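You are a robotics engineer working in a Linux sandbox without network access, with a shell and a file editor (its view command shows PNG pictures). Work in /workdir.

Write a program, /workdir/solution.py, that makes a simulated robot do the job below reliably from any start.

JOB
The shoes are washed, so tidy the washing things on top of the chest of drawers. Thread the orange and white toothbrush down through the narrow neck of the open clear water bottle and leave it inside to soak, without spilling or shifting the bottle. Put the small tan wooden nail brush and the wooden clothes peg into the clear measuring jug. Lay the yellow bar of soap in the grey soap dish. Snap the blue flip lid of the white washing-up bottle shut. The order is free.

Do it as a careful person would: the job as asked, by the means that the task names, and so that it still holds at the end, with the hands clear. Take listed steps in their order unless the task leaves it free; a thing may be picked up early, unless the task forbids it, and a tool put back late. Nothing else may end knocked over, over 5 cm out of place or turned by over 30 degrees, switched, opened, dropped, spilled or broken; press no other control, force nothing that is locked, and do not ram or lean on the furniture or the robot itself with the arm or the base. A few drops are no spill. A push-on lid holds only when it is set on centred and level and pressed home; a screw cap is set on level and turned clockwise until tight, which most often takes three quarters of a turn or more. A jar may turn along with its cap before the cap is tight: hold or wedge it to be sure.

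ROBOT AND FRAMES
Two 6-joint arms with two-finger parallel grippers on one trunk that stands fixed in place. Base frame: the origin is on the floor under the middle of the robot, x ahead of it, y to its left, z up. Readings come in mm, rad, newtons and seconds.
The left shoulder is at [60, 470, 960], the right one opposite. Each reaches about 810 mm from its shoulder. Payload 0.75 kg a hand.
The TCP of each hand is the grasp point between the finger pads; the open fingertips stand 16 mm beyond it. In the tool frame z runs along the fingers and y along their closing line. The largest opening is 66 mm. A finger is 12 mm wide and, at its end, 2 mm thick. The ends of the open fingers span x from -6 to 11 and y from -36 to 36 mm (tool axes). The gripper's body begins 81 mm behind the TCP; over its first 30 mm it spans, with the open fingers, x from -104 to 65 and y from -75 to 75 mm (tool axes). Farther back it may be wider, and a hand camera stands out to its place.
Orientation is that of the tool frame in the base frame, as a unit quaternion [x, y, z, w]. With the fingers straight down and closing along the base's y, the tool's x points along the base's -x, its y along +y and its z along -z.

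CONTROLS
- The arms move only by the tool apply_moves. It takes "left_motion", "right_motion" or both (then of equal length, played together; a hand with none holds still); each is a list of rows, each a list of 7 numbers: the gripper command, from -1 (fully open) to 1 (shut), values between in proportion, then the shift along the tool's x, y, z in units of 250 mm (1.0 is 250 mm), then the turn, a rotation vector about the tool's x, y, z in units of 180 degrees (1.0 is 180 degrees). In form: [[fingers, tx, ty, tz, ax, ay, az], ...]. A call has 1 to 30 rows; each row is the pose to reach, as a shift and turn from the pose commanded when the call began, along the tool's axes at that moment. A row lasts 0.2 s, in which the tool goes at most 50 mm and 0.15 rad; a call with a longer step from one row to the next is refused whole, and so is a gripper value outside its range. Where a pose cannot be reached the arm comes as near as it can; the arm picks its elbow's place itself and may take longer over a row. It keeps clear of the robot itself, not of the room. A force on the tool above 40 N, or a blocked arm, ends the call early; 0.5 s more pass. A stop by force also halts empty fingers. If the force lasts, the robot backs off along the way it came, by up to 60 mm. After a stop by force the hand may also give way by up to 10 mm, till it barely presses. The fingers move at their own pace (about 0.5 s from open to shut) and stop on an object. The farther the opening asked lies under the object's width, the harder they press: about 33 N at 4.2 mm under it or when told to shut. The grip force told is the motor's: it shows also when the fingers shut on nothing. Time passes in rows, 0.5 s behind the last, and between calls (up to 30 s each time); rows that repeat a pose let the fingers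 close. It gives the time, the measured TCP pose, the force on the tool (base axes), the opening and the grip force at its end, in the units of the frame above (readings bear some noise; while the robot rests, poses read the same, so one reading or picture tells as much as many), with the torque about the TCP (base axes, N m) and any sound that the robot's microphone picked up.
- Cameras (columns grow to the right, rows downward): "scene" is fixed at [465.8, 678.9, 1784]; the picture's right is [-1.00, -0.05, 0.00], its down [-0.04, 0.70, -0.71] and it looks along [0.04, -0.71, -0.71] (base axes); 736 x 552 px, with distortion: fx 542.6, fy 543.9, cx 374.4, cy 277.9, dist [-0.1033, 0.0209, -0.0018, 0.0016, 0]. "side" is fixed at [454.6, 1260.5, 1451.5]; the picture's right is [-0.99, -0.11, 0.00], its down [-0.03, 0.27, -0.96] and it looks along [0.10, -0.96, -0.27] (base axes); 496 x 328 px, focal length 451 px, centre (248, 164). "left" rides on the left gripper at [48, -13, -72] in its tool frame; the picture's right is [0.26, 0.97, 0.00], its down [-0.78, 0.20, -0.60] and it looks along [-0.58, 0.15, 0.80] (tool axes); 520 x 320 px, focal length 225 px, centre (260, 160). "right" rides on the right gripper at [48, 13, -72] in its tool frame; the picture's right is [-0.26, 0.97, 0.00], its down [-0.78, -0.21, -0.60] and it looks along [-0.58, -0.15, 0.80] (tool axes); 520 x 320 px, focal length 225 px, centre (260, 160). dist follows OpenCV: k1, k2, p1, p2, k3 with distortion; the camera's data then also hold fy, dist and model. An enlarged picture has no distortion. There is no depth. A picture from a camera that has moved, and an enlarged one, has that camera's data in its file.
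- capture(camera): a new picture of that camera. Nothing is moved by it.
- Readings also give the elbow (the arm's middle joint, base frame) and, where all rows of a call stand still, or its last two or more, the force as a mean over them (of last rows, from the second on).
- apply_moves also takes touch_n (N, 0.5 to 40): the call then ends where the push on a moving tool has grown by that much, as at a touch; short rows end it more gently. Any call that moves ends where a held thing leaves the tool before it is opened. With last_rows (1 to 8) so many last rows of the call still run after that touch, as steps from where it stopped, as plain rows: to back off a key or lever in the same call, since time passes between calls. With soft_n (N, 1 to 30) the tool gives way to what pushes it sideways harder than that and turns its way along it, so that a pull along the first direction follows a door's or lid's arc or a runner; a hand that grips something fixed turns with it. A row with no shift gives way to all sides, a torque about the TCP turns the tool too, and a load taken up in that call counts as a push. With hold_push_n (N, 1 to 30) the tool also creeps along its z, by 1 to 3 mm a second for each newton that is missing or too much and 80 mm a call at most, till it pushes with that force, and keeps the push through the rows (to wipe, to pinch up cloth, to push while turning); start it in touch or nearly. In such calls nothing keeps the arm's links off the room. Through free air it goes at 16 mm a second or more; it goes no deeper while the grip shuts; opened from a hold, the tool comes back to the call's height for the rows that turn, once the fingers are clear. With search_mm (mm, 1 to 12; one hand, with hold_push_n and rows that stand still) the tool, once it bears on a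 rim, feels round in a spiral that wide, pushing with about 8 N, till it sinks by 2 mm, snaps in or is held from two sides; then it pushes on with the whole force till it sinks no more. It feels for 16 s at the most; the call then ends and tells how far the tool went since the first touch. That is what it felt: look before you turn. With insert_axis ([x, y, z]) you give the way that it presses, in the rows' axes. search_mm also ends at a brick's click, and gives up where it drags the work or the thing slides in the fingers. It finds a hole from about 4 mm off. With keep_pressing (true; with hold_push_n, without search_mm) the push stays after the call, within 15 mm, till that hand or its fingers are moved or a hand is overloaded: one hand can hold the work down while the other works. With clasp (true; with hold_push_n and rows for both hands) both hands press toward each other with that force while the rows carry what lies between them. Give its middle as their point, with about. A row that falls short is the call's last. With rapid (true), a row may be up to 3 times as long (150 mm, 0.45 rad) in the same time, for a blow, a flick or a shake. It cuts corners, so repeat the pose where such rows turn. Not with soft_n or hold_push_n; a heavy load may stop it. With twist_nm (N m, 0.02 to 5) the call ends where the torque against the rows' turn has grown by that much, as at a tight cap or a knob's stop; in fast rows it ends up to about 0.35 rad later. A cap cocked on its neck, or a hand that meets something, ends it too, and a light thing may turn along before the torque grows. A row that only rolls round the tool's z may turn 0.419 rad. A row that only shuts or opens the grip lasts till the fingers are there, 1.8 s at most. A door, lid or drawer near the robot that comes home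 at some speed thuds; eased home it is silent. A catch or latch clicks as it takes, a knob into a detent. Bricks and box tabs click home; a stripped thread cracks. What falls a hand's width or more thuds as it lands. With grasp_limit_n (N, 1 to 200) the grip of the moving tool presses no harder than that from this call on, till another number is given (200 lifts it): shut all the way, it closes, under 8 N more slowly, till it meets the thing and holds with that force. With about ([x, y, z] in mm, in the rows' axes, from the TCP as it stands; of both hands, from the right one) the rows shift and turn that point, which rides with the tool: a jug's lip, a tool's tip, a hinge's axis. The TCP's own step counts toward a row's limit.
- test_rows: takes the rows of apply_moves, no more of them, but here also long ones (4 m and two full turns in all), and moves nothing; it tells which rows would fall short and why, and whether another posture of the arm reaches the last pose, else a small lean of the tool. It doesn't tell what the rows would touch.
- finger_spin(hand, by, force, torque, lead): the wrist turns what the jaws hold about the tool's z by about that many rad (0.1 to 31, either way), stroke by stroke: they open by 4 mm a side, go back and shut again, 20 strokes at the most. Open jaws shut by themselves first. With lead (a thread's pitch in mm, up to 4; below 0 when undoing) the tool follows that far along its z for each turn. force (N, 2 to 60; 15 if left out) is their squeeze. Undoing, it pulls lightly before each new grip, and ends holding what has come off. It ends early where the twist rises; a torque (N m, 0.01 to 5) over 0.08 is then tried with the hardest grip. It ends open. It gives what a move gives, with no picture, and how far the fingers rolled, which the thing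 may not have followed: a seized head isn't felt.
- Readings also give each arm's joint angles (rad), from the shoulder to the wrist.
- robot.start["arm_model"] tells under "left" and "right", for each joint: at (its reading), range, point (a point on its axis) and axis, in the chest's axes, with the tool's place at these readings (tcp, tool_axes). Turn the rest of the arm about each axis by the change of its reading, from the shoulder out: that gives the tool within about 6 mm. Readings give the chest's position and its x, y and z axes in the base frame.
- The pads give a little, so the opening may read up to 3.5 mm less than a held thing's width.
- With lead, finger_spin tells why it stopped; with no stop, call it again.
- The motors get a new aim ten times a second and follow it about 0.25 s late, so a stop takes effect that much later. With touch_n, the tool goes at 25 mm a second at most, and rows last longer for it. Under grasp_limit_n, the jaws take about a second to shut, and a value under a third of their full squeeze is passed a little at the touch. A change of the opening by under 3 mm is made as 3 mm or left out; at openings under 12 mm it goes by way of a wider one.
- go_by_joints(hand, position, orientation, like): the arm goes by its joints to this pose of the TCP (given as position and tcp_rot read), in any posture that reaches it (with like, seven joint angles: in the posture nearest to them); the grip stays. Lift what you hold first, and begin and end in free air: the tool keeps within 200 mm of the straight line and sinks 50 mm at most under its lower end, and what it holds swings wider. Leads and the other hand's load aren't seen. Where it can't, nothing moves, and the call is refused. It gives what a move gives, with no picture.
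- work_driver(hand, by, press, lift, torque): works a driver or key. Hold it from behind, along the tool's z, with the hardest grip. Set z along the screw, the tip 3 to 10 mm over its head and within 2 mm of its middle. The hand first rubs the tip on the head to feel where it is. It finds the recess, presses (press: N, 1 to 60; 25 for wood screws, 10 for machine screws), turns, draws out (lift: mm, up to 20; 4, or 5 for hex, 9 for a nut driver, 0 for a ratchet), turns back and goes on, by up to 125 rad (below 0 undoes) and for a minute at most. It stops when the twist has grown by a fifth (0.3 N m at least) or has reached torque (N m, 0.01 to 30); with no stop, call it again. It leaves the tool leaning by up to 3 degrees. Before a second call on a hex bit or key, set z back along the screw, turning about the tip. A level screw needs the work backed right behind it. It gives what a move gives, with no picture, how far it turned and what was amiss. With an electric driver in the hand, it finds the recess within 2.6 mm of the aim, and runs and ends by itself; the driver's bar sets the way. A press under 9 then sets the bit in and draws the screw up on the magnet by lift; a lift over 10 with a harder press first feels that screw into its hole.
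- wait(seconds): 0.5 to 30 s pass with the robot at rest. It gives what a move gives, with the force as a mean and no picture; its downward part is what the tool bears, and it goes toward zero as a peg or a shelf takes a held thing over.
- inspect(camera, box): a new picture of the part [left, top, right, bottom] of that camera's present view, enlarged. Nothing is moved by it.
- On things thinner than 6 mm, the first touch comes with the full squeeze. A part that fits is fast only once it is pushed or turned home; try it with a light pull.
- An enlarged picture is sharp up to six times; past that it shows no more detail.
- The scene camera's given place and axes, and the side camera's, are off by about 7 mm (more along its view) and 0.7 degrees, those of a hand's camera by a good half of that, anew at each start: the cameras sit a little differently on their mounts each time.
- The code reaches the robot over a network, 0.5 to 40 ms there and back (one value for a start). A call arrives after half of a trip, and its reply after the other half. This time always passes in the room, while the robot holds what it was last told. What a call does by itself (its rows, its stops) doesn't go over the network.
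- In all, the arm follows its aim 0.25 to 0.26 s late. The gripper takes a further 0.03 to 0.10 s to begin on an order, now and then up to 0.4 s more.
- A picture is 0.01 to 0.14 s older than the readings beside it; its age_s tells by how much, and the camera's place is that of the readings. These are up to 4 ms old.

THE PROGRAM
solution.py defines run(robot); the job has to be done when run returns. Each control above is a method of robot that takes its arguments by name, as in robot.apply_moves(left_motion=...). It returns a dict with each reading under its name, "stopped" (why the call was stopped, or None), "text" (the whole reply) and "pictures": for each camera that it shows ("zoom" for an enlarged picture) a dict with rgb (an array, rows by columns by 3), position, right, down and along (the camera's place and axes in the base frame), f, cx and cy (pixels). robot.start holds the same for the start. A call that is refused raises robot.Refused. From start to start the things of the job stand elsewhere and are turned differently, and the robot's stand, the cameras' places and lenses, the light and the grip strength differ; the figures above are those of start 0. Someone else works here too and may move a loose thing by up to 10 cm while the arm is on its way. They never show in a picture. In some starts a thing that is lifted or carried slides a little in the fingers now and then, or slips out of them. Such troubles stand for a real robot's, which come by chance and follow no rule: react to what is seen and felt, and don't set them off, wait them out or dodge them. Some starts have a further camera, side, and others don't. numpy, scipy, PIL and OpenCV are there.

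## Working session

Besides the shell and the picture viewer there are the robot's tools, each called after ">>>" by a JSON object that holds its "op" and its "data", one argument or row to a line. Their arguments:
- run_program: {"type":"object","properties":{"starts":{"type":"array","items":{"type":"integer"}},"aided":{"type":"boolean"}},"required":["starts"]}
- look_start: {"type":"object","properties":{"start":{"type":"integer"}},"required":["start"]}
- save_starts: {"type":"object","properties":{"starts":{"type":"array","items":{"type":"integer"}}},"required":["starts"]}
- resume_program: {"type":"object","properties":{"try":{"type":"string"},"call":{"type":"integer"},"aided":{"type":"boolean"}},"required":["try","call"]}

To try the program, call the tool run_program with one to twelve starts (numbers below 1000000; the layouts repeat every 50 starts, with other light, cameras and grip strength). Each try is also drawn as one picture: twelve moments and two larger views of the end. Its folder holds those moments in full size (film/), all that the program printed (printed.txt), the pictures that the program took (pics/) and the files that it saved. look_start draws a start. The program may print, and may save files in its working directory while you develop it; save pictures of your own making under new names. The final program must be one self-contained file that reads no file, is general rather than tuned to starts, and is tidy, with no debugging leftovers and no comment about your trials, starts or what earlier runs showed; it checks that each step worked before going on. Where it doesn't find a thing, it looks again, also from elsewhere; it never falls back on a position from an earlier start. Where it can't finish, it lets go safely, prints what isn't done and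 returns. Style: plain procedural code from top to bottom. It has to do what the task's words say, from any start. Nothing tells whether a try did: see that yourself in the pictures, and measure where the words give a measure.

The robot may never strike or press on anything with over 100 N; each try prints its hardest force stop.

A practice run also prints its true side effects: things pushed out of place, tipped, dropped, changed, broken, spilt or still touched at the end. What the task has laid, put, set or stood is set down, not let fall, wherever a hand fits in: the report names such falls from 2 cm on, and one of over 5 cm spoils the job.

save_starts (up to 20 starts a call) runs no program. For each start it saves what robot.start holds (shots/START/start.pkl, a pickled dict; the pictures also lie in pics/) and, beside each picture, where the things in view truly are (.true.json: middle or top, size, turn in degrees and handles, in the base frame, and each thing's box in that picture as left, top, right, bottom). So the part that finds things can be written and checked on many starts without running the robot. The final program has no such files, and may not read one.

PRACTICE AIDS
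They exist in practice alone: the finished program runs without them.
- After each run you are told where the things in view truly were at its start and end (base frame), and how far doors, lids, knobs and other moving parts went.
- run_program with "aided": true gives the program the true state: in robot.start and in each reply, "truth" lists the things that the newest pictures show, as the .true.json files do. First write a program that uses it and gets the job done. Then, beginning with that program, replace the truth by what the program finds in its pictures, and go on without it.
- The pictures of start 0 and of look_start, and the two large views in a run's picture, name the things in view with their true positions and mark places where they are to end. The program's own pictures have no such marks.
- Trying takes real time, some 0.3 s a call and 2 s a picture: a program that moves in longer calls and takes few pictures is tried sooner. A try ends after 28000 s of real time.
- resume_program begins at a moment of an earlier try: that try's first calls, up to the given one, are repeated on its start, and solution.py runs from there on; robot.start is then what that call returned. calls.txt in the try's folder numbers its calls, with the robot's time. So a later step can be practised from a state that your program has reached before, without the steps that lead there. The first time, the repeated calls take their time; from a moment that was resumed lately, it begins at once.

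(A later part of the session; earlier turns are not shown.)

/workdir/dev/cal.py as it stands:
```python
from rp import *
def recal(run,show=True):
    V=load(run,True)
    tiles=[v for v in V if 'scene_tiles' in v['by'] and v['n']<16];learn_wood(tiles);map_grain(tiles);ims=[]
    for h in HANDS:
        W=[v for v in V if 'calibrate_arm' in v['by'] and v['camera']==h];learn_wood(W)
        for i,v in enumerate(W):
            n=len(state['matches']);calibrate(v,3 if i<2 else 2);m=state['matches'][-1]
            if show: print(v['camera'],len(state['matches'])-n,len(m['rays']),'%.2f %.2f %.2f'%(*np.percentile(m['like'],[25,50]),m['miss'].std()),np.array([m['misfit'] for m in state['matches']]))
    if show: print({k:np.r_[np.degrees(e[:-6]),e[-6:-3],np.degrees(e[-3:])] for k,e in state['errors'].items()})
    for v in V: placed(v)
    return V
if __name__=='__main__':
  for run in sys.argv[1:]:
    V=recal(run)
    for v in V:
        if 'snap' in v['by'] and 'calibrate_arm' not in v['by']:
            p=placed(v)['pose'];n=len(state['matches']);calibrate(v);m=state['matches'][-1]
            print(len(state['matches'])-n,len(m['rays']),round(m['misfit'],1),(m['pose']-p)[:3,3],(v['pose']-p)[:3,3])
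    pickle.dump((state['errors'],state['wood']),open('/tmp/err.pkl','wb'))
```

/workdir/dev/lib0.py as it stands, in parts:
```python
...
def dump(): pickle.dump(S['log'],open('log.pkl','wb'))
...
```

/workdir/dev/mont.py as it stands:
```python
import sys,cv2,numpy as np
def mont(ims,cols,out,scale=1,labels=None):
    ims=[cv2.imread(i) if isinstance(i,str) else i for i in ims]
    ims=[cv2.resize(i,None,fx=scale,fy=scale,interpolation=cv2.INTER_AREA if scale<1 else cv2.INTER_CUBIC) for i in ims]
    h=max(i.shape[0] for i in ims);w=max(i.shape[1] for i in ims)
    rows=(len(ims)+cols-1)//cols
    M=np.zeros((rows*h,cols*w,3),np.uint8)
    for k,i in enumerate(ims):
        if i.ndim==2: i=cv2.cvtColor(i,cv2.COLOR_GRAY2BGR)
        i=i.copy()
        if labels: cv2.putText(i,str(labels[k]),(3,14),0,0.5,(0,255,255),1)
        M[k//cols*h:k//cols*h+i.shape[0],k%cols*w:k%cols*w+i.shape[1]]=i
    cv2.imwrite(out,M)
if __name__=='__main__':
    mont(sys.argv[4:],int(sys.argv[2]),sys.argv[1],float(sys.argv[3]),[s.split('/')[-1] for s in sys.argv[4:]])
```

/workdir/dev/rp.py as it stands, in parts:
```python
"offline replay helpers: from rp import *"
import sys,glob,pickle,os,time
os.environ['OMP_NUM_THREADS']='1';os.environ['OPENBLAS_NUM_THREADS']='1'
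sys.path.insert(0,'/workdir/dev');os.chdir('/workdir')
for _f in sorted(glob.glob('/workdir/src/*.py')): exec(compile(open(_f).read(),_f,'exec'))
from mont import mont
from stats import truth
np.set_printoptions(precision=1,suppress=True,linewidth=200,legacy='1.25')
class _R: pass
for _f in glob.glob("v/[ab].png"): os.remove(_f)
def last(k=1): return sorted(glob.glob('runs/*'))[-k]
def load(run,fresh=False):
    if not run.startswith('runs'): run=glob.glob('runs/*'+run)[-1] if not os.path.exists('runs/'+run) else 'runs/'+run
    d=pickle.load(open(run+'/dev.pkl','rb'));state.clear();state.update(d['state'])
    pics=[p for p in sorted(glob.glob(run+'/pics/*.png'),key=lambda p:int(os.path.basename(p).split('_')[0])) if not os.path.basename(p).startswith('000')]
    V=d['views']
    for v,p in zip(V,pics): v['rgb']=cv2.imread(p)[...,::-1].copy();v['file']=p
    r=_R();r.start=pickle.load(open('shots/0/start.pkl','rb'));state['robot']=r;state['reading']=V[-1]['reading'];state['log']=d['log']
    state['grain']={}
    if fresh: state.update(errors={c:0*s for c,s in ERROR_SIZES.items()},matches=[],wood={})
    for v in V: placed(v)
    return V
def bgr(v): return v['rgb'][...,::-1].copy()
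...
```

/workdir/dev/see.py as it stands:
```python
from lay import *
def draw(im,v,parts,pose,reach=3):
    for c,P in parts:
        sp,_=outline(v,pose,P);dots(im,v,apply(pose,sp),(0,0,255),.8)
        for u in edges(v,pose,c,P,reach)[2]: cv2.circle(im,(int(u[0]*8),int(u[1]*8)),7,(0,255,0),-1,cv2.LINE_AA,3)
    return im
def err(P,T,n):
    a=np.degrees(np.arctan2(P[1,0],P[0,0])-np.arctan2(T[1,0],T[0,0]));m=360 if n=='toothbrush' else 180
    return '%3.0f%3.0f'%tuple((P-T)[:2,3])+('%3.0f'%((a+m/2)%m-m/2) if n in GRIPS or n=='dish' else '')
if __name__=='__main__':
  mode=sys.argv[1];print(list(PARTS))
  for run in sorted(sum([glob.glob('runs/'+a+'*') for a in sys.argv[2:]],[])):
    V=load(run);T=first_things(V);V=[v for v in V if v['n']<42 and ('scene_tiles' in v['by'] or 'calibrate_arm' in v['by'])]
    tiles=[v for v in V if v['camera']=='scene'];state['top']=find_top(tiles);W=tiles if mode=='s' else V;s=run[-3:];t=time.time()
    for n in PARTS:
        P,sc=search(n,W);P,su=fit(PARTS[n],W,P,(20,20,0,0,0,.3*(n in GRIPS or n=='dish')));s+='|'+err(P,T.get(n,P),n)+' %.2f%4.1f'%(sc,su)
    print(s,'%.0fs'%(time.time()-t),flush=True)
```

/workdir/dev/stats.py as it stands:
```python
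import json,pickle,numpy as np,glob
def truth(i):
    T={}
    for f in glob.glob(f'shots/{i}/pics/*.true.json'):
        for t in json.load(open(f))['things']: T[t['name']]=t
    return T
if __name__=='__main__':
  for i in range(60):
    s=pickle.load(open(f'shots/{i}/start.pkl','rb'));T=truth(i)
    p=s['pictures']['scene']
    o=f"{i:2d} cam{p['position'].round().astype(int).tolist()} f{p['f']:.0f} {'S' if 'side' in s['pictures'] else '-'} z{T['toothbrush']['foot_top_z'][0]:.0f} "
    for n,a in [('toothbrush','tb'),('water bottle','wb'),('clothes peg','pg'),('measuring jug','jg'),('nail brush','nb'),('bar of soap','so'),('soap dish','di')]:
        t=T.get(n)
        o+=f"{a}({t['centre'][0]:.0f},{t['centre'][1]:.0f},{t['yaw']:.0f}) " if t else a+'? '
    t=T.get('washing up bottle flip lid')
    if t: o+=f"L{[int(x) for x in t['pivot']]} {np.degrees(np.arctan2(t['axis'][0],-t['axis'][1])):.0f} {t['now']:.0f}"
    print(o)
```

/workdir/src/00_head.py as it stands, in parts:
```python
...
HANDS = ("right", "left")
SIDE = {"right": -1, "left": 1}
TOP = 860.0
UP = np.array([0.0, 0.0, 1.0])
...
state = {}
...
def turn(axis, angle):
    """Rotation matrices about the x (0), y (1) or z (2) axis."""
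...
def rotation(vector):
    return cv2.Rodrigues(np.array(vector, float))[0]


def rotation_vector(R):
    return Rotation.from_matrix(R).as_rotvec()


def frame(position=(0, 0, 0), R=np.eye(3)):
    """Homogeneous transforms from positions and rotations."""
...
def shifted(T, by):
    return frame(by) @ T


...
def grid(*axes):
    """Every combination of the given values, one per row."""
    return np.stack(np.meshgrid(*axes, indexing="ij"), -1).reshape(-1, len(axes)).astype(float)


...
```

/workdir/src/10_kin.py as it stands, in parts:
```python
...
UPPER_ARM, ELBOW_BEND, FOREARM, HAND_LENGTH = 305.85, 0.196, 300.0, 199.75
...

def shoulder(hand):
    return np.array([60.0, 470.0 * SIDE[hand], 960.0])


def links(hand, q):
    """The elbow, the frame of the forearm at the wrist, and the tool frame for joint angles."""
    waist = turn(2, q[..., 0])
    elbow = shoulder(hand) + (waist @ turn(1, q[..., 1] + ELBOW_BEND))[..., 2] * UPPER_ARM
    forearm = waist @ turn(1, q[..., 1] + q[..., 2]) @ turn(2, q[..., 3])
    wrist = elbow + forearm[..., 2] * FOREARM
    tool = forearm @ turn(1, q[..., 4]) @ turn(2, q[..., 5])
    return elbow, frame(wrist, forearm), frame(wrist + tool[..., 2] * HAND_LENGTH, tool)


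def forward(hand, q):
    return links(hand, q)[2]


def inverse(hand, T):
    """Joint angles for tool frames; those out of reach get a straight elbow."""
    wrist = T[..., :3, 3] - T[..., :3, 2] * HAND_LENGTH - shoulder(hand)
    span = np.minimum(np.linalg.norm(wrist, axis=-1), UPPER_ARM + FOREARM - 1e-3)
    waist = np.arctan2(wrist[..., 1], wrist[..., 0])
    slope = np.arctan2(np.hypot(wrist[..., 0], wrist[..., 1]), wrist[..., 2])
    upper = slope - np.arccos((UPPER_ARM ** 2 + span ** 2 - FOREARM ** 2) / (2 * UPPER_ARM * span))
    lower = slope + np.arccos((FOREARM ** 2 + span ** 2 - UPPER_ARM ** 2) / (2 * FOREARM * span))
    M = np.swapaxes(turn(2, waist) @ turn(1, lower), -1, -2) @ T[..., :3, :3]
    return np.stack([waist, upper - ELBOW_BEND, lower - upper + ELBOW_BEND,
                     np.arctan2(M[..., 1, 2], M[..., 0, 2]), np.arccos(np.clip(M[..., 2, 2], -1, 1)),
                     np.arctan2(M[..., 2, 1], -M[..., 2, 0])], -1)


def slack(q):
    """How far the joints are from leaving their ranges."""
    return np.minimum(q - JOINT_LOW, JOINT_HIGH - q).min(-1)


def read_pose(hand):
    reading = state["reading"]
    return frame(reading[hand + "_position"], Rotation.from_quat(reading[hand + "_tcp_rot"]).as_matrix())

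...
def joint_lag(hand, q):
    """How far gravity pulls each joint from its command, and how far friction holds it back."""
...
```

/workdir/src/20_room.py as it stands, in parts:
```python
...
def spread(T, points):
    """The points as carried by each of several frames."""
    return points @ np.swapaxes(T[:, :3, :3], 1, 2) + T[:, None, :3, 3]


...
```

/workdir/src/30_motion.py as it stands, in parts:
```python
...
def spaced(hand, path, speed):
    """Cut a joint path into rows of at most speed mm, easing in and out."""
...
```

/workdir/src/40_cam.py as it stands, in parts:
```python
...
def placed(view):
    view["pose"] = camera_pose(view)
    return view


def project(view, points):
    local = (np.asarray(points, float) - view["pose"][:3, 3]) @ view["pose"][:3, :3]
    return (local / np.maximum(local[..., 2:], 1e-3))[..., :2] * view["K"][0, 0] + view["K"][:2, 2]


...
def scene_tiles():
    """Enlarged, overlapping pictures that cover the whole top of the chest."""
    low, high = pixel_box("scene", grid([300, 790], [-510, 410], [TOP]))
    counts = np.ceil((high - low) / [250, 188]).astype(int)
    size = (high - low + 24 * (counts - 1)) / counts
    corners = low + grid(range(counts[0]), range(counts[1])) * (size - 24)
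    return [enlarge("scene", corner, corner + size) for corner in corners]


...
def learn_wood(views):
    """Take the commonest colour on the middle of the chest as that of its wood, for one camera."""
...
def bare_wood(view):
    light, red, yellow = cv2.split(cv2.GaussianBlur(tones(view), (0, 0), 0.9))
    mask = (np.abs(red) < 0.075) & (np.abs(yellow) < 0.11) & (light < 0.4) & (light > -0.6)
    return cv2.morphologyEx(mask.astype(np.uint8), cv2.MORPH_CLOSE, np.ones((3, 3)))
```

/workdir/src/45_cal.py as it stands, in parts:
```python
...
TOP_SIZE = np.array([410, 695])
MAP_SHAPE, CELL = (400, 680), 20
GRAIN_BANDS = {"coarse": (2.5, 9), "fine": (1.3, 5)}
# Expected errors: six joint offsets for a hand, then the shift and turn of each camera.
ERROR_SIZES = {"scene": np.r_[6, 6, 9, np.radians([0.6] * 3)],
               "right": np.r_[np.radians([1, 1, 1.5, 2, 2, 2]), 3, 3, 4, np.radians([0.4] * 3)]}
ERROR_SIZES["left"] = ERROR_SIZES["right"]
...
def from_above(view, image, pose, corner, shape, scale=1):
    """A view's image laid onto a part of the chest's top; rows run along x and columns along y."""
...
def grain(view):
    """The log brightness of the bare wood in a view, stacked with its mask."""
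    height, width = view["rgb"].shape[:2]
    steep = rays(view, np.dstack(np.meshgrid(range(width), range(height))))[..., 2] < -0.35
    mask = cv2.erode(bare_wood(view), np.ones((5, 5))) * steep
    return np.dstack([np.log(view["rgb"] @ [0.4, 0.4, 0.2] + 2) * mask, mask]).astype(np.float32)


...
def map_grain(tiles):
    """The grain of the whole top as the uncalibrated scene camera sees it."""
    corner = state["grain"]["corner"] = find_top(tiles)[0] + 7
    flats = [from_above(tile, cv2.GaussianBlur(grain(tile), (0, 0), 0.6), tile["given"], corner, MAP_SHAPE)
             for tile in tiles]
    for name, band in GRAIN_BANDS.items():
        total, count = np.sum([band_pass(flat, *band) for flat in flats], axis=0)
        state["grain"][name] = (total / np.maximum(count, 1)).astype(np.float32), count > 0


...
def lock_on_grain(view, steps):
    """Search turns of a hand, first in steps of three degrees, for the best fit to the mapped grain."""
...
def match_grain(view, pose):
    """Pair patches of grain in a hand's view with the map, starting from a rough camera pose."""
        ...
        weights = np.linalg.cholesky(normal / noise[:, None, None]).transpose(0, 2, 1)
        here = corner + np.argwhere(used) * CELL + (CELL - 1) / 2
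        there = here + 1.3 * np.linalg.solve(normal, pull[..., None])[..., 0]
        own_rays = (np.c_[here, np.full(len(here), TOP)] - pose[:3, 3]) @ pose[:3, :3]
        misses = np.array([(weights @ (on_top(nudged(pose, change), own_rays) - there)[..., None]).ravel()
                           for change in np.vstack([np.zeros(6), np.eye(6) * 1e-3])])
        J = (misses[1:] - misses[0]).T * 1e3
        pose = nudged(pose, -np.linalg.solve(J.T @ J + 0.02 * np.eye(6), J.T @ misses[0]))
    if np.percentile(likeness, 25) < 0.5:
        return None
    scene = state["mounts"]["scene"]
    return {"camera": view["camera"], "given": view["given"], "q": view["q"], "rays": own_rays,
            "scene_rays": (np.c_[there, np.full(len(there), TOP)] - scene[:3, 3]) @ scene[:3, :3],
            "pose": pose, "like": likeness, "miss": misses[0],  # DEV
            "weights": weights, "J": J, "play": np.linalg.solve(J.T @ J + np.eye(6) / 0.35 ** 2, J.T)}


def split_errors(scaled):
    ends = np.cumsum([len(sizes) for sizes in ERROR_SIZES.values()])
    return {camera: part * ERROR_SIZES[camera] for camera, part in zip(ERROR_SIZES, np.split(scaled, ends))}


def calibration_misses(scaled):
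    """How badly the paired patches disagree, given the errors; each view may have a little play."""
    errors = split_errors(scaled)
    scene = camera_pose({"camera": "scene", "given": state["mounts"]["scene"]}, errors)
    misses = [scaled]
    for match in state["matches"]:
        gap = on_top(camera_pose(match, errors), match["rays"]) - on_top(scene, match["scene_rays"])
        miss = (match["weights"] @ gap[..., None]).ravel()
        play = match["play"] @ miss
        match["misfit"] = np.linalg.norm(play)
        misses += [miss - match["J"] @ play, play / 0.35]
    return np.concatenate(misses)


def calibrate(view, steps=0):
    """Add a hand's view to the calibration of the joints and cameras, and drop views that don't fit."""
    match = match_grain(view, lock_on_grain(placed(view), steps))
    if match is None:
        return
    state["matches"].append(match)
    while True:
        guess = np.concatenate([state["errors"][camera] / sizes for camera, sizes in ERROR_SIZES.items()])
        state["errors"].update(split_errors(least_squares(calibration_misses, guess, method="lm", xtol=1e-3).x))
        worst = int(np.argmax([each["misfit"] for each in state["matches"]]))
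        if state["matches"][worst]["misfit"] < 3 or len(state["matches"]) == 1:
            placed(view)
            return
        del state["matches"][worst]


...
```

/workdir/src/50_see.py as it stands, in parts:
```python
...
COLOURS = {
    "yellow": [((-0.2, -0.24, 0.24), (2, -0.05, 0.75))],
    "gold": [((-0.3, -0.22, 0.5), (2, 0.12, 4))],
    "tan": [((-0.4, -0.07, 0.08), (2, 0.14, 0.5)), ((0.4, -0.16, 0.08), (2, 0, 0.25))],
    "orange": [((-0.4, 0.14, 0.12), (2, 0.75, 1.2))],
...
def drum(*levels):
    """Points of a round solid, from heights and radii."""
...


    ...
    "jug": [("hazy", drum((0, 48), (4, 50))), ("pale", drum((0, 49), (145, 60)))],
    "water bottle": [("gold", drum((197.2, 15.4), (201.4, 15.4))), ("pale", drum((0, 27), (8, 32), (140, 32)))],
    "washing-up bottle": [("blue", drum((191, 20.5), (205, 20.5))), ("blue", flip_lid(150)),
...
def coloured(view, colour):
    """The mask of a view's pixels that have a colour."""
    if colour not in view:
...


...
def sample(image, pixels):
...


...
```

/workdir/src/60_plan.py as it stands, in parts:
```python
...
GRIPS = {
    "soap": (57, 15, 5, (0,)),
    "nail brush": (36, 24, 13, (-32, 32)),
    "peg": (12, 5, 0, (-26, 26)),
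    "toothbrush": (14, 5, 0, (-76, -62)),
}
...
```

```bash
cd /workdir && python3 - <<'E'
def sub(f,*pairs):
    s=open(f).read()
    for a,b in pairs:
        assert a in s,(f,a)
        s=s.replace(a,b)
    open(f,'w').write(s)
open('dev/ed.py','w').write('''def sub(f,*pairs):
    import glob
    f=glob.glob('/workdir/src/'+f+'*')[0] if '/' not in f else f
    s=open(f).read()
    for a,b in pairs:
        assert a in s,(f,a)
        s=s.replace(a,b)
    open(f,'w').write(s)
def put(text):
    "replace top-level functions of the same name in src"
    import glob,re
    for d in re.split(r'\\n\\n\\n(?=def )',text.strip('\\n')):
        name=d[:d.index('(')+1];hit=False
        for f in sorted(glob.glob('/workdir/src/*.py')):
            s=open(f).read()
            if '\\n'+name in s:
                a=s.index('\\n'+name)+1;b=s.find('\\n\\n\\n',a);b=len(s.rstrip()) if b<0 else b
                open(f,'w').write(s[:a]+d+s[b:]);hit=True;last=(f,d)
        if not hit:
            f,p=last;s=open(f).read();open(f,'w').write(s.replace(p,p+'\\n\\n\\n'+d));last=(f,d)
def drop(*names):
    import glob
    for name in names:
        for f in glob.glob('/workdir/src/*.py'):
            s=open(f).read()
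            if '\\ndef '+name+'(' in s:
                a=s.index('\\ndef '+name+'(')+1;open(f,'w').write(s[:a]+s[s.index('\\n\\n\\n',a)+3:])
''')
import sys;sys.path.insert(0,'dev')
from ed import *
put('''
def shoulder(hand):
    return np.array([60.0, 470.0 * SIDE[hand], 960.0])


def arm_base(hand, errors=None):
    """The calibrated frame of an arm's shoulder."""
    error = (errors or state["errors"])[hand]
    return frame(shoulder(hand) + error[6:9], rotation([*error[9:11], 0]))


def links(hand, q, errors=None):
    """The elbow, the frame of the forearm at the wrist, and the tool frame for joint angles."""
    base = arm_base(hand, errors)
    waist = base[:3, :3] @ turn(2, q[..., 0])
    elbow = base[:3, 3] + (waist @ turn(1, q[..., 1] + ELBOW_BEND))[..., 2] * UPPER_ARM
    forearm = waist @ turn(1, q[..., 1] + q[..., 2]) @ turn(2, q[..., 3])
    wrist = elbow + forearm[..., 2] * FOREARM
    tool = forearm @ turn(1, q[..., 4]) @ turn(2, q[..., 5])
    return elbow, frame(wrist, forearm), frame(wrist + tool[..., 2] * HAND_LENGTH, tool)


def read_pose(hand):
    reading = state["reading"]
    return frame(reading[hand + "_position"], Rotation.from_quat(reading[hand + "_tcp_rot"]).as_matrix())


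def motor_angles(hand):
    """The joint angles as the motors read them, worked out from the more finely given pose."""
    return inverse(hand, arm_base(hand) @ shifted(read_pose(hand), -shoulder(hand)))


def joints(hand):
    """The true joint angles: the motors' readings plus their calibrated offsets."""
    return motor_angles(hand) + state["errors"][hand][:6]


def send(hand, commands, **options):
    """Command the arm through motor angles, one row each; False if the robot stopped early."""
    fingers = float(np.clip(1 - state["grip"][hand] / 33, -1, 1))
    while commands:
        start = np.linalg.inv(forward(hand, state["command"][hand]))
        rows = []
        while commands and len(rows) < 30 and (not rows or np.linalg.norm(rows[-1][4:]) < 0.9):
            state["command"][hand] = commands.pop(0)
            step = start @ forward(hand, state["command"][hand])
            rows.append([fingers] + (step[:3, 3] / 250).tolist() + (rotation_vector(step[:3, :3]) / np.pi).tolist())
        state["reading"] = state["robot"].apply_moves(**{hand + "_motion": rows}, **options)
        if state["reading"]["stopped"]:
            print("The", hand, "arm stopped early:", state["reading"]["stopped"])
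            anchor(hand)
            return False
    return True


def anchor(hand):
    """Command the pose that the arm has now, so that later rows start from a known pose."""
    q = motor_angles(hand)
    state["command"][hand] = q - joint_lag(hand, q)[0]
    pose = shifted(np.linalg.inv(arm_base(hand)) @ forward(hand, state["command"][hand]), shoulder(hand))
    try:
        state["reading"] = state["robot"].go_by_joints(
            hand=hand, position=pose[:3, 3].tolist(),
            orientation=Rotation.from_matrix(pose[:3, :3]).as_quat().tolist())
    except state["robot"].Refused:
        state["command"][hand] = q


def follow(hand, path, speed=42, **options):
    """Run through true joint angles, leading each joint by what gravity and friction will take."""
    start = previous = joints(hand)
    sag, friction = joint_lag(hand, start)
    drag = np.clip(motor_angles(hand) - state["command"][hand] - sag, -friction - 0.012, friction + 0.012)
    commands = [state["command"][hand]]
    for q in spaced(hand, np.vstack([start, path]), speed):
        sag, friction = joint_lag(hand, q)
        way = np.sign(q - previous)
        wanted = -way * friction + np.where(way > 0, *state["drag"][hand])
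        drag += (wanted - drag) * np.minimum(1, np.abs(q - previous) / [0.008, 0.002, 0.006, 0.02, 0.02, 0.02])
        command = q - state["errors"][hand][:6] - sag - drag
        step = np.linalg.inv(forward(hand, commands[-1])) @ forward(hand, command)
        count = 1 + int(max(np.linalg.norm(step[:3, 3]) / 48, np.linalg.norm(rotation_vector(step[:3, :3])) / 0.144))
        commands += list(np.linspace(commands[-1], command, count + 1)[1:])
        previous = q
    return send(hand, commands[1:], **options)


def make_view(camera, picture):
    """A picture together with its lens and its camera's calibrated pose."""
    f = picture["f"]
    view = {"camera": camera, "rgb": np.ascontiguousarray(picture["rgb"]),
            "K": np.array([[f, 0, picture["cx"] - 0.5], [0, f, picture["cy"] - 0.5], [0, 0, 1]])}
    if camera in HANDS:
        view["q"] = motor_angles(camera)
    return placed(view)


def camera_pose(view, errors=None):
    """Where the camera truly stood when it took a view."""
    camera = view["camera"]
    error = (errors or state["errors"])[camera]
    pose = state["mounts"][camera] @ frame(error[-6:-3], rotation(error[-3:]))
    return links(camera, view["q"] + error[:6], errors)[2] @ pose if camera in HANDS else pose
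''')
sub('10',('''    wrist = T[..., :3, 3] - T[..., :3, 2] * HAND_LENGTH - shoulder(hand)
''','''    T = np.linalg.inv(arm_base(hand)) @ T
    wrist = T[..., :3, 3] - T[..., :3, 2] * HAND_LENGTH
'''))
sub('45',('''# Expected errors: six joint offsets for a hand, then the shift and turn of each camera.''','''# Expected errors: for an arm, six joint offsets and its base's shift and tilt; then each camera's shift and turn.'''),
('''np.r_[np.radians([1, 1, 1.5, 2, 2, 2]), 3, 3, 4, np.radians([0.4] * 3)]}''','''np.r_[np.radians([0.6, 0.5, 0.5, 2.2, 2, 2.2]), 7, 2.5, 2, np.radians([0.25] * 2),
                              2.5, 2.5, 4, np.radians([0.35] * 3)]}'''),
('''tile["given"], corner, MAP_SHAPE)
             for tile''','''state["mounts"]["scene"], corner, MAP_SHAPE)
             for tile'''),('"given": view["given"], ',''),('{"camera": "scene", "given": state["mounts"]["scene"]}','{"camera": "scene"}'),
('0.35 ** 2','PLAY ** 2'),('play / 0.35','play / PLAY'),('GRAIN_BANDS = ','PLAY = 0.2\nGRAIN_BANDS = '))
sub('dev/rp.py',("    for v in V: placed(v)\n    return V","    if len(state['errors']['left'])==12: state['errors']={c:0*s for c,s in ERROR_SIZES.items()}\n    if not fresh and os.path.exists(run+'/fix.pkl'): state.update(pickle.load(open(run+'/fix.pkl','rb')))\n    for v in V: placed(v)\n    return V"))
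open('dev/cal.py','w').write('''from rp import *
for run in sorted(sum([glob.glob('runs/'+a) for a in sys.argv[1:]],[])):
    V=load(run,True)
    tiles=[v for v in V if 'scene_tiles' in v['by'] and v['n']<20];learn_wood(tiles);map_grain(tiles);s=run[5:]+' '
    for h in HANDS:
        W=[v for v in V if 'calibrate_arm' in v['by'] and v['camera']==h];learn_wood(W)
        for i,v in enumerate(W):
            n=len(state['matches']);calibrate(v,3 if i<2 else 2);s+=str(len(state['matches'])-n)
    x=np.concatenate([state["errors"][c]/z for c,z in ERROR_SIZES.items()]);r=least_squares(calibration_misses,x,method='lm');C=np.linalg.inv(r.jac.T@r.jac)
    sd=split_errors(np.sqrt(np.diag(C)))
    print(s,'misfit %.1f'%max(m['misfit'] for m in state['matches']),'prior %.0f'%(x@x),*[(state['errors'][h][11:14],sd[h][11:14]) for h in HANDS],flush=True)
    pickle.dump({k:state[k] for k in('errors','wood','matches','grain')},open(run+'/fix.pkl','wb'))
''')
E
(python3 dev/cal.py '00[89]*' 010_start12 010_start14 > /tmp/a.txt 2>&1 & python3 dev/cal.py '010_start[2-9]*' > /tmp/b.txt 2>&1; wait); cat /tmp/a.txt /tmp/b.txt | sed 's/array//g'
```

```text
008_start35 111111111111 misfit 0.4 prior 29 (([ 1.6, -0.6, -0.2]), ([0.3, 0.1, 0.3])) (([-0.3,  0.3,  5.8]), ([0.3, 0.1, 0.3]))
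009_start11 111111111111 misfit 0.7 prior 22 (([ 2.8, -1.8, -2.2]), ([0.3, 0.1, 0.3])) (([0.8, 1.5, 0.8]), ([0.3, 0.1, 0.3]))
009_start19 110111111111 misfit 0.6 prior 18 (([ 0.1,  0.7, -4.7]), ([0.3, 0.2, 0.4])) (([-0. ,  1.6,  2.1]), ([0.3, 0.1, 0.3]))
009_start4 111111111111 misfit 0.5 prior 24 (([-0.9, -3.5,  6.5]), ([0.3, 0.1, 0.3])) (([-2.1, -1.7, -1.1]), ([0.3, 0.1, 0.3]))
010_start12 111111111111 misfit 0.8 prior 19 (([-1.5, -0.1, -3.2]), ([0.3, 0.1, 0.3])) (([ 0.6, -2. , -8.8]), ([0.4, 0.1, 0.3]))
010_start14 111111111111 misfit 0.5 prior 15 (([-0.6,  1.5,  6.4]), ([0.3, 0.2, 0.3])) (([-1.7,  1.6,  0.9]), ([0.3, 0.2, 0.3]))
010_start20 111111111111 misfit 0.5 prior 18 (([-0.9,  0.3,  0.5]), ([0.3, 0.1, 0.3])) (([ 0.9, -2.6, -8.6]), ([0.4, 0.1, 0.3]))
010_start22 111111001110 misfit 0.3 prior 23 (([0.2, 2.4, 9. ]), ([0.3, 0.1, 0.3])) (([ 1.7,  3.4, -9.7]), ([0.4, 0.5, 1. ]))
010_start37 000101111111 misfit 0.7 prior 23 (([ 0.3, -0.2, -4.3]), ([1.6, 2.1, 1.7])) (([ 0.7, -1. ,  6.4]), ([0.3, 0.1, 0.3]))
010_start47 111111111111 misfit 0.4 prior 29 (([-0. , -1.7, -2.6]), ([0.3, 0.1, 0.3])) (([-3.4,  0.8, -6.8]), ([0.3, 0.2, 0.3]))
010_start6 111111111111 misfit 0.5 prior 17 (([-0.5,  0.9, -1. ]), ([0.3, 0.1, 0.3])) (([ 0.6, -0.7, -0.7]), ([0.3, 0.1, 0.3]))
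010_start7 111111111111 misfit 0.4 prior 34 (([ 0.2, -0.2, -1. ]), ([0.3, 0.1, 0.3])) (([-0.9,  5.1, 12.3]), ([0.3, 0.1, 0.3]))
```

```bash
cd /workdir && sed -i 's/2.5, 2.5, 4, np.radians(\[0.35\]/2, 2, 6, np.radians([0.35]/' src/45_cal.py && sed -i 's/if np.percentile(likeness, 25) < 0.5:/if np.percentile(likeness, 25) < state.get("thr", 0.5):/' src/45_cal.py && cat > /tmp/t.py <<'E'
import sys;sys.path.insert(0,'/workdir/dev')
from lay import *
ims=[]
for run,h in(('010_start37','right'),('010_start22','left'),('009_start19','right')):
    V=load(run);state['thr']=-1;z={c:0*s for c,s in ERROR_SIZES.items()}
    for v in V:
        if 'calibrate_arm' in v['by'] and v['camera']==h:
            m=match_grain(v,lock_on_grain(v,1));p=camera_pose(v,z)
            if m: print(run,len(m['rays']),'%.2f %.2f %.2f'%(*np.percentile(m['like'],[25,50]),m['miss'].std()),np.degrees(rotation_vector(m['pose'][:3,:3]@p[:3,:3].T)),(m['pose']-p)[:3,3],(m['pose']-v['pose'])[:3,3])
            else: print(None)
            if len(ims)<6: im=bgr(v);im[grain(v)[...,1]>0,1]+=50;ims.append(im)
mont(ims,3,'v/a.png',.9)
E
python3 /tmp/t.py
```

```text
010_start37 333 0.38 0.58 0.84 [-1.3 -4.  -0.7] [ 7.6 -6.9 -2.6] [11.4 -2.9 -0.3]
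010_start37 359 0.40 0.59 0.88 [-0.6 -1.8  3.1] [ 9.3 -2.1 10.8] [11.   0.2  4.3]
010_start37 300 0.46 0.61 0.83 [-1.9 -0.4  2.8] [5.2 9.8 8. ] [11.   3.1  1.5]
010_start37 170 0.74 0.84 0.89 [-1.5 -1.9  3.4] [1.9 7.9 5. ] [12.5  1.8 -2.3]
010_start37 263 0.50 0.71 0.80 [ 0.3 -1.3  3.9] [5.4 2.  2.2] [13.3 -0.5 -1.9]
010_start37 245 0.51 0.69 0.93 [-2.4 -4.5 -0.9] [ 9.9 -4.1 17.3] [11.6 -0.4  9.3]
010_start22 260 0.41 0.60 0.80 [-1.8 -0.4  2. ] [ 7.3 -7.1  2.3] [  5.1 -14.2  -1. ]
010_start22 304 0.41 0.58 0.84 [-2.3 -0.1  0.2] [ 7.6 -9.9  0.4] [ 6.9 -9.  -6.4]
010_start22 160 0.60 0.77 0.78 [-1.4  1.4  0.2] [  4.  -13.2  -0.7] [  7.9 -11.9  -1.2]
010_start22 177 0.65 0.77 0.80 [-1.5  2.1  1. ] [ 8.2 -6.7  4.6] [ 10.3 -11.2   0.6]
010_start22 181 0.56 0.74 0.74 [-1.8  2.   0.8] [  2.9 -12.9   6.3] [ 10.  -11.2   0.5]
010_start22 282 0.37 0.55 0.82 [-2.5 -0.3  1.9] [9.8 0.  6.5] [ 6.2 -8.4 -5.1]
009_start19 242 0.47 0.67 0.80 [-1.6  2.  -1.7] [-7.4 14.5 -5.5] [-0.1 13.9 -3.5]
009_start19 245 0.54 0.71 0.72 [-0.1 -2.5 -2.6] [-10.2  14.2  -2. ] [-2.2 13.3 -5. ]
009_start19 172 0.49 0.63 0.72 [ 3.  -1.6 -0.4] [-3.2 14.1  0.1] [ 1.5 15.3 -1.1]
009_start19 164 0.72 0.84 0.78 [2.7 0.1 0.1] [-4.2  8.8  2.6] [ 1.7 10.  -2.5]
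009_start19 243 0.53 0.71 0.74 [ 1.8 -1.5 -1.5] [-4.6 15.3  1.8] [ 0.9 10.9 -1.2]
009_start19 257 0.56 0.71 0.78 [-1.   1.5 -1.9] [-6.1 13.1 -2.6] [-4.2 13.  -0.4]
```

```bash
cd /workdir && python3 - <<'E'
import sys;sys.path.insert(0,'dev')
from ed import *
sub('45',('if np.percentile(likeness, 25) < state.get("thr", 0.5):','if np.median(likeness) < 0.35:'),('["misfit"] < 3 or','["misfit"] < 1.5 or'))
sub('40',('grid([300, 790], [-510, 410], [TOP]))','np.vstack([grid([300, 790], [-510, 410], [TOP]), grid([480, 720], [-420, 150], [TOP + 230])]))'))
sub('50',('''(2, -0.05, 0.75))],''','''(2, -0.05, 0.75)), ((0.3, -0.42, 0.07), (2, -0.18, 0.75))],'''),
('((0.4, -0.16, 0.08), (2, 0, 0.25))','((0.3, -0.3, 0.06), (2, 0, 0.22))'),
('''("pale", drum((0, 27), (8, 32), (140, 32)))],''','''("pale", drum((0, 27), (8, 32))),
                     ("pale", drum((8, 32), (140, 32)))],'''))
put('''
def colour_map(views, colour, height):
    """For each place at a height over the chest, in steps of 3 mm, the share of views that show the colour."""
    total = 0
    for view in views:
        stack = np.dstack([coloured(view, colour), 1 - coloured(view, "black")])
        total = total + from_above(view, stack, shifted(view["pose"], -height * UP), state["top"][0], TOP_SIZE, 3)
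    return total[..., 0] / np.maximum(total[..., 1], 0.6 + 0.15 * sum(view["camera"] in HANDS for view in views))


def stencil(points):
    """Weights that reward colour within a part's footprint and, unless the part is tall, punish it just outside."""
    inside = np.zeros((81, 81), np.float32)
    cv2.fillConvexPoly(inside, cv2.convexHull(np.int32(16 * (points[:, 1::-1] / 3 + 40))), 1, shift=4)
    band = cv2.dilate(inside, np.ones((9, 9))) - cv2.dilate(inside, np.ones((3, 3)))
    return inside / inside.sum() - band / band.sum() * (np.ptp(points[:, 2]) < 50)


def search(name, views):
    """The place and turn on the chest where the views best show a thing's colours, and the score."""
    yaws = np.radians(np.arange(0, 360, 5) if name in GRIPS or name == "dish" else [0])
    scores = 1
    for colour, points in PARTS[name]:
        seen = colour_map(views, colour, points[:, 2].mean())
        match = [cv2.filter2D(seen, -1, stencil(points @ turn(2, -yaw)), borderType=cv2.BORDER_CONSTANT) for yaw in yaws]
        scores = scores * np.maximum(match, 0.01) ** (1 / len(PARTS[name]))
    yaw, row, column = np.unravel_index(scores.argmax(), scores.shape)
    return frame([*(state["top"][0] + [3 * row, 3 * column]), TOP], turn(2, yaws[yaw])), scores.max()


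def with_handle(jug, views):
    """The jug's pose turned to where its handle veils the wood."""
    poses = frame(jug[:3, 3], turn(2, np.radians(np.arange(0, 360, 5))))
    handle = spread(poses, grid([96], [-6, 0, 6], range(40, 131, 10)))
    score = sum((sample(coloured(view, "hazy") - 3 * np.float32(bare_wood(view)), project(view, handle))).mean(1)
                for view in views)
    return poses[score.argmax()]
''')
sub('dev/see.py',("n=='dish')));s+=","n=='dish')))\n        if n=='jug': P=with_handle(P,W)\n        s+="),("m=360 if n=='toothbrush'","m=360 if n in('toothbrush','jug')"),("('%3.0f'%((a+m/2)%m-m/2) if n in GRIPS or n=='dish'","(' %2.0f'%((a+m/2)%m-m/2) if n in GRIPS or n in('dish','jug')"),("print(s,","print(s,'jug yaw %.0f'%np.degrees(np.arctan2(T['jug'][1,0],T['jug'][0,0])),"))
E
(python3 dev/cal.py 010_start22 009_start19 & python3 dev/cal.py 010_start37; wait) | cut -c1-50
(python3 dev/see.py s 008 009 010 > /tmp/a.txt 2>&1 & python3 dev/see.py a 008 009 010 > /tmp/b.txt 2>&1; wait); cat /tmp/a.txt /tmp/b.txt
```

```text
009_start19 111111111111 misfit 0.8 prior 14 (arra
010_start37 111111111111 misfit 0.6 prior 20 (arra
010_start22 111111111111 misfit 0.7 prior 14 (arra
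['soap', 'nail brush', 'peg', 'toothbrush', 'dish', 'jug', 'water bottle', 'washing-up bottle', 'cap']
t35|  1  5  0 0.37 0.9| -0  5  0 0.43 1.9| -1  5  2 0.79 1.4| -0  7  1 0.66 1.1|  2  7  1 0.96 1.7| -3  6 -4 0.77 0.9| 13 11 0.50 0.4|  2  8 0.74 0.6| -0  8 0.43 0.9 jug yaw 14 2s
t11| -6  1 -0 0.98 0.9| -6  2 -0 0.68 1.8| -6  4  0 0.85 0.6| -5  3  1 0.59 1.3| -4  3  0 0.96 1.2| -6  4 -61 0.82 0.7| -5  3 0.53 1.1| -4  3 0.73 1.0| -5  4 0.90 1.0 jug yaw -79 2s
t19| -0 -1  4 0.92 0.5| -1 -1  1 0.91 1.0| -1 -1  0 0.72 0.9| -1 -1 -1 0.79 1.1|  5-14  0 0.96 0.5| -1 -1 164 0.79 0.7| -2 -0 0.54 0.6| -2 -0 0.63 0.4|-217-136 0.44 0.3 jug yaw 11 2s
rt4|  2 -4  0 0.52 0.6|-74-265 -29 0.41 0.2|-46-147 -66 0.75 0.3|  1 -4 -0 0.59 0.8| -2 -4 -3 0.96 1.1|  1 -6 125 0.79 0.9| -1 -6 0.54 0.9| -2 -6 0.77 0.7| -1 -7 0.85 1.0 jug yaw 85 2s
t12| -0 -3  4 0.88 0.7|  0 -3 -0 0.94 1.0|  1 -3 -0 0.68 0.7| -1 -3 -1 0.74 1.4| -1 -8 12 0.94 0.7|  1 -2 -5 0.74 1.1| -0 -2 0.48 1.2|  4 -2 0.38 0.2|  0 -2 0.84 0.8 jug yaw -60 2s
t14| -4  1 10 0.93 0.5| -5  1  0 0.98 2.0| -5  0 -0 0.84 0.9| -5 -3 -0 0.80 2.0|  4-11  0 0.97 0.4| -7  2 -47 0.79 0.7| -6  2 0.53 1.2| -6  2 0.66 0.4| -6  2 0.91 1.0 jug yaw -18 2s
t20|  4  1  3 0.92 1.2|  3  1  0 0.90 1.0|  3  1 -0 0.82 0.9|  4  1  1 0.78 1.4|  3  3  0 0.97 0.7|  3  2  2 0.78 0.6|  3  3 0.53 1.1|  5  7 0.45 0.2|-324-146 0.57 0.4 jug yaw 68 2s
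t22|  1 -3 -7 0.93 0.5|  2 -2  1 0.96 1.0|  2 -2 -1 0.70 0.9|  2 -2  1 0.77 0.8|  1 -0 -0 0.96 0.6|  1 -3 -48 0.77 1.0|-87254 0.52 0.6| 18187 0.05 0.0|  1 -2 0.93 1.9 jug yaw 18 2s
t37|  5 -4 -1 0.72 1.6|  7 -5 -1 0.28 1.0|-110-149 -45 0.46 0.2|  6 -5 -0 0.78 1.0|  2 -5 -0 0.96 1.4|  8 -7 59 0.81 0.7|  4 -6 0.54 1.1|  2 -6 0.75 0.6|  4 -8 0.36 0.4 jug yaw 161 2s
t47|  6  1  1 0.90 1.2|  7 -3  1 0.70 1.4|  7 -1 -0 0.75 1.2|  5 -1 -1 0.46 1.2|  4 -3 -0 0.96 1.8|  6 -3 -172 0.78 0.6|  5 -5 0.41 0.5|  2 -4 0.70 0.6|  5 -4 0.90 0.9 jug yaw 72 2s
rt6|  1  1  0 0.90 0.8|  0  1  1 0.99 1.5| -0  1  1 0.88 1.0|  3 -2  0 0.72 2.2|  2  1 -3 0.96 0.5|  1  2  0 0.70 0.9|  0  3 0.48 0.9|-39553 0.05 0.1|  0  2 0.94 2.0 jug yaw 175 2s
rt7| -5  0  7 0.96 0.9| -5  0  0 0.97 1.0| -7  1 -0 0.83 1.3| -5  1 -0 0.61 1.0| -5  0 -0 0.95 1.5| -5  0 92 0.75 0.5| -5  0 0.48 0.5| -6  1 0.75 0.9|  0  0 0.95 1.0 jug yaw 8 3s
['soap', 'nail brush', 'peg', 'toothbrush', 'dish', 'jug', 'water bottle', 'washing-up bottle', 'cap']
t35|  1  5  1 0.77 7.3|  0  5  0 0.57 9.3| -1  5  1 0.79 6.9|  0  6  0 0.62 9.6|  3  7  1 0.72 5.5| -2  6  1 0.74 4.5|  1  6 0.39 4.8|  2  8 0.59 1.7| -0  8 0.64 7.2 jug yaw 14 4s
t11| -5  2 -5 0.84 6.7| -5  2 -0 0.77 8.5| -6  3  0 0.76 7.3| -5  3  1 0.67 8.9| -4  3  0 0.81 5.0| -4  4 -41 0.78 2.9| -5  3 0.35 2.7| -4  3 0.60 2.1| -5  4 0.75 7.5 jug yaw -79 4s
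t19|  0  0 -0 0.85 7.8| -1 -1  0 0.64 6.4| -1 -1  0 0.67 5.2| -1 -1 -0 0.73 7.3| -0  0 -0 0.80 5.4|  1 -2 -56 0.76 3.4| -0 -1 0.42 2.7| -1 -1 0.58 2.6| -1  0 0.48 4.2 jug yaw 11 3s
rt4| -1 -4 -4 0.70 4.8|  0 -5 -1 0.63 9.5|  1 -5 -0 0.68 5.4| -1 -6 -0 0.66 8.8| -2 -5 -1 0.78 5.7|  2 -7  0 0.76 4.3| -1 -6 0.40 2.7| -2 -6 0.59 1.9| -1 -6 0.75 8.0 jug yaw 85 4s
t12| -1 -2  3 0.79 4.9|  0 -3 -0 0.7510.5|  1 -3  0 0.78 6.4| -0 -3 -0 0.68 9.0| -0 -2 -0 0.81 5.4|  2 -2 -5 0.76 3.4| -0 -3 0.33 2.8| -0 -4 0.36 1.6|-346-186 0.53 2.3 jug yaw -60 3s
t14| -5  1  5 0.83 4.5| -5  1  0 0.74 9.8| -5  0 -0 0.82 6.6| -5  1 -1 0.6910.7| -5  1  1 0.74 5.0| -6  2 -47 0.64 2.3| -5  2 0.51 4.9| -5  1 0.57 2.5| -6  2 0.74 7.0 jug yaw -18 3s
t20|  4  1  3 0.82 6.7|  3  1  0 0.72 8.3|  3  2 -0 0.76 8.8|  4  1  0 0.6910.0|  4  2 -1 0.77 4.8|  5  1  7 0.73 3.2|  3  2 0.49 4.7|  4  2 0.40 1.2|  3  2 0.53 4.7 jug yaw 68 3s
t22|  1 -2  3 0.75 4.9|  2 -1  1 0.71 7.4|  2 -2 -1 0.83 7.3|  2 -2  1 0.71 8.5|  1 -1 -0 0.73 3.6|  3 -3 -48 0.75 4.4|  0 -2 0.35 1.9| -0 -2 0.42 0.8|  1 -2 0.71 6.4 jug yaw 18 4s
t37|  5 -4 -0 0.79 8.4|  6 -4 -0 0.67 8.2|  8 -5 -1 0.76 6.4|  5 -5 -1 0.67 8.8|  3 -6  0 0.74 5.2|  9 -7 -1 0.71 2.6|  4 -6 0.34 3.8|  2 -6 0.52 1.2|  5 -7 0.51 5.1 jug yaw 161 4s
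t47|  5 -3 -6 0.81 7.2|  6 -2  0 0.77 6.9|  7 -3 -1 0.83 7.9|  5 -2  0 0.61 7.7|  4 -3  0 0.76 6.0|  8 -3  3 0.76 4.4|  4 -4 0.32 1.9|  3 -4 0.50 1.5|  4 -4 0.73 6.8 jug yaw 72 3s
rt6|  1  1 -2 0.83 4.2| -0  1  1 0.77 8.6| -0  1  1 0.71 8.5| -0  1  0 0.66 7.7|  0  1  1 0.79 4.4|  1  2  0 0.74 3.3|  0  2 0.35 1.8|  0  2 0.46 1.0| -0  2 0.79 7.1 jug yaw 175 4s
rt7| -5  1 -3 0.81 7.7| -5  0  0 0.6710.0| -5  1 -1 0.72 8.0| -5  0  0 0.67 9.8| -5  0 -0 0.81 5.2| -5  1 77 0.73 2.6| -5  0 0.41 2.6| -6  1 0.61 2.6|  0  0 0.53 5.3 jug yaw 8 4s
```

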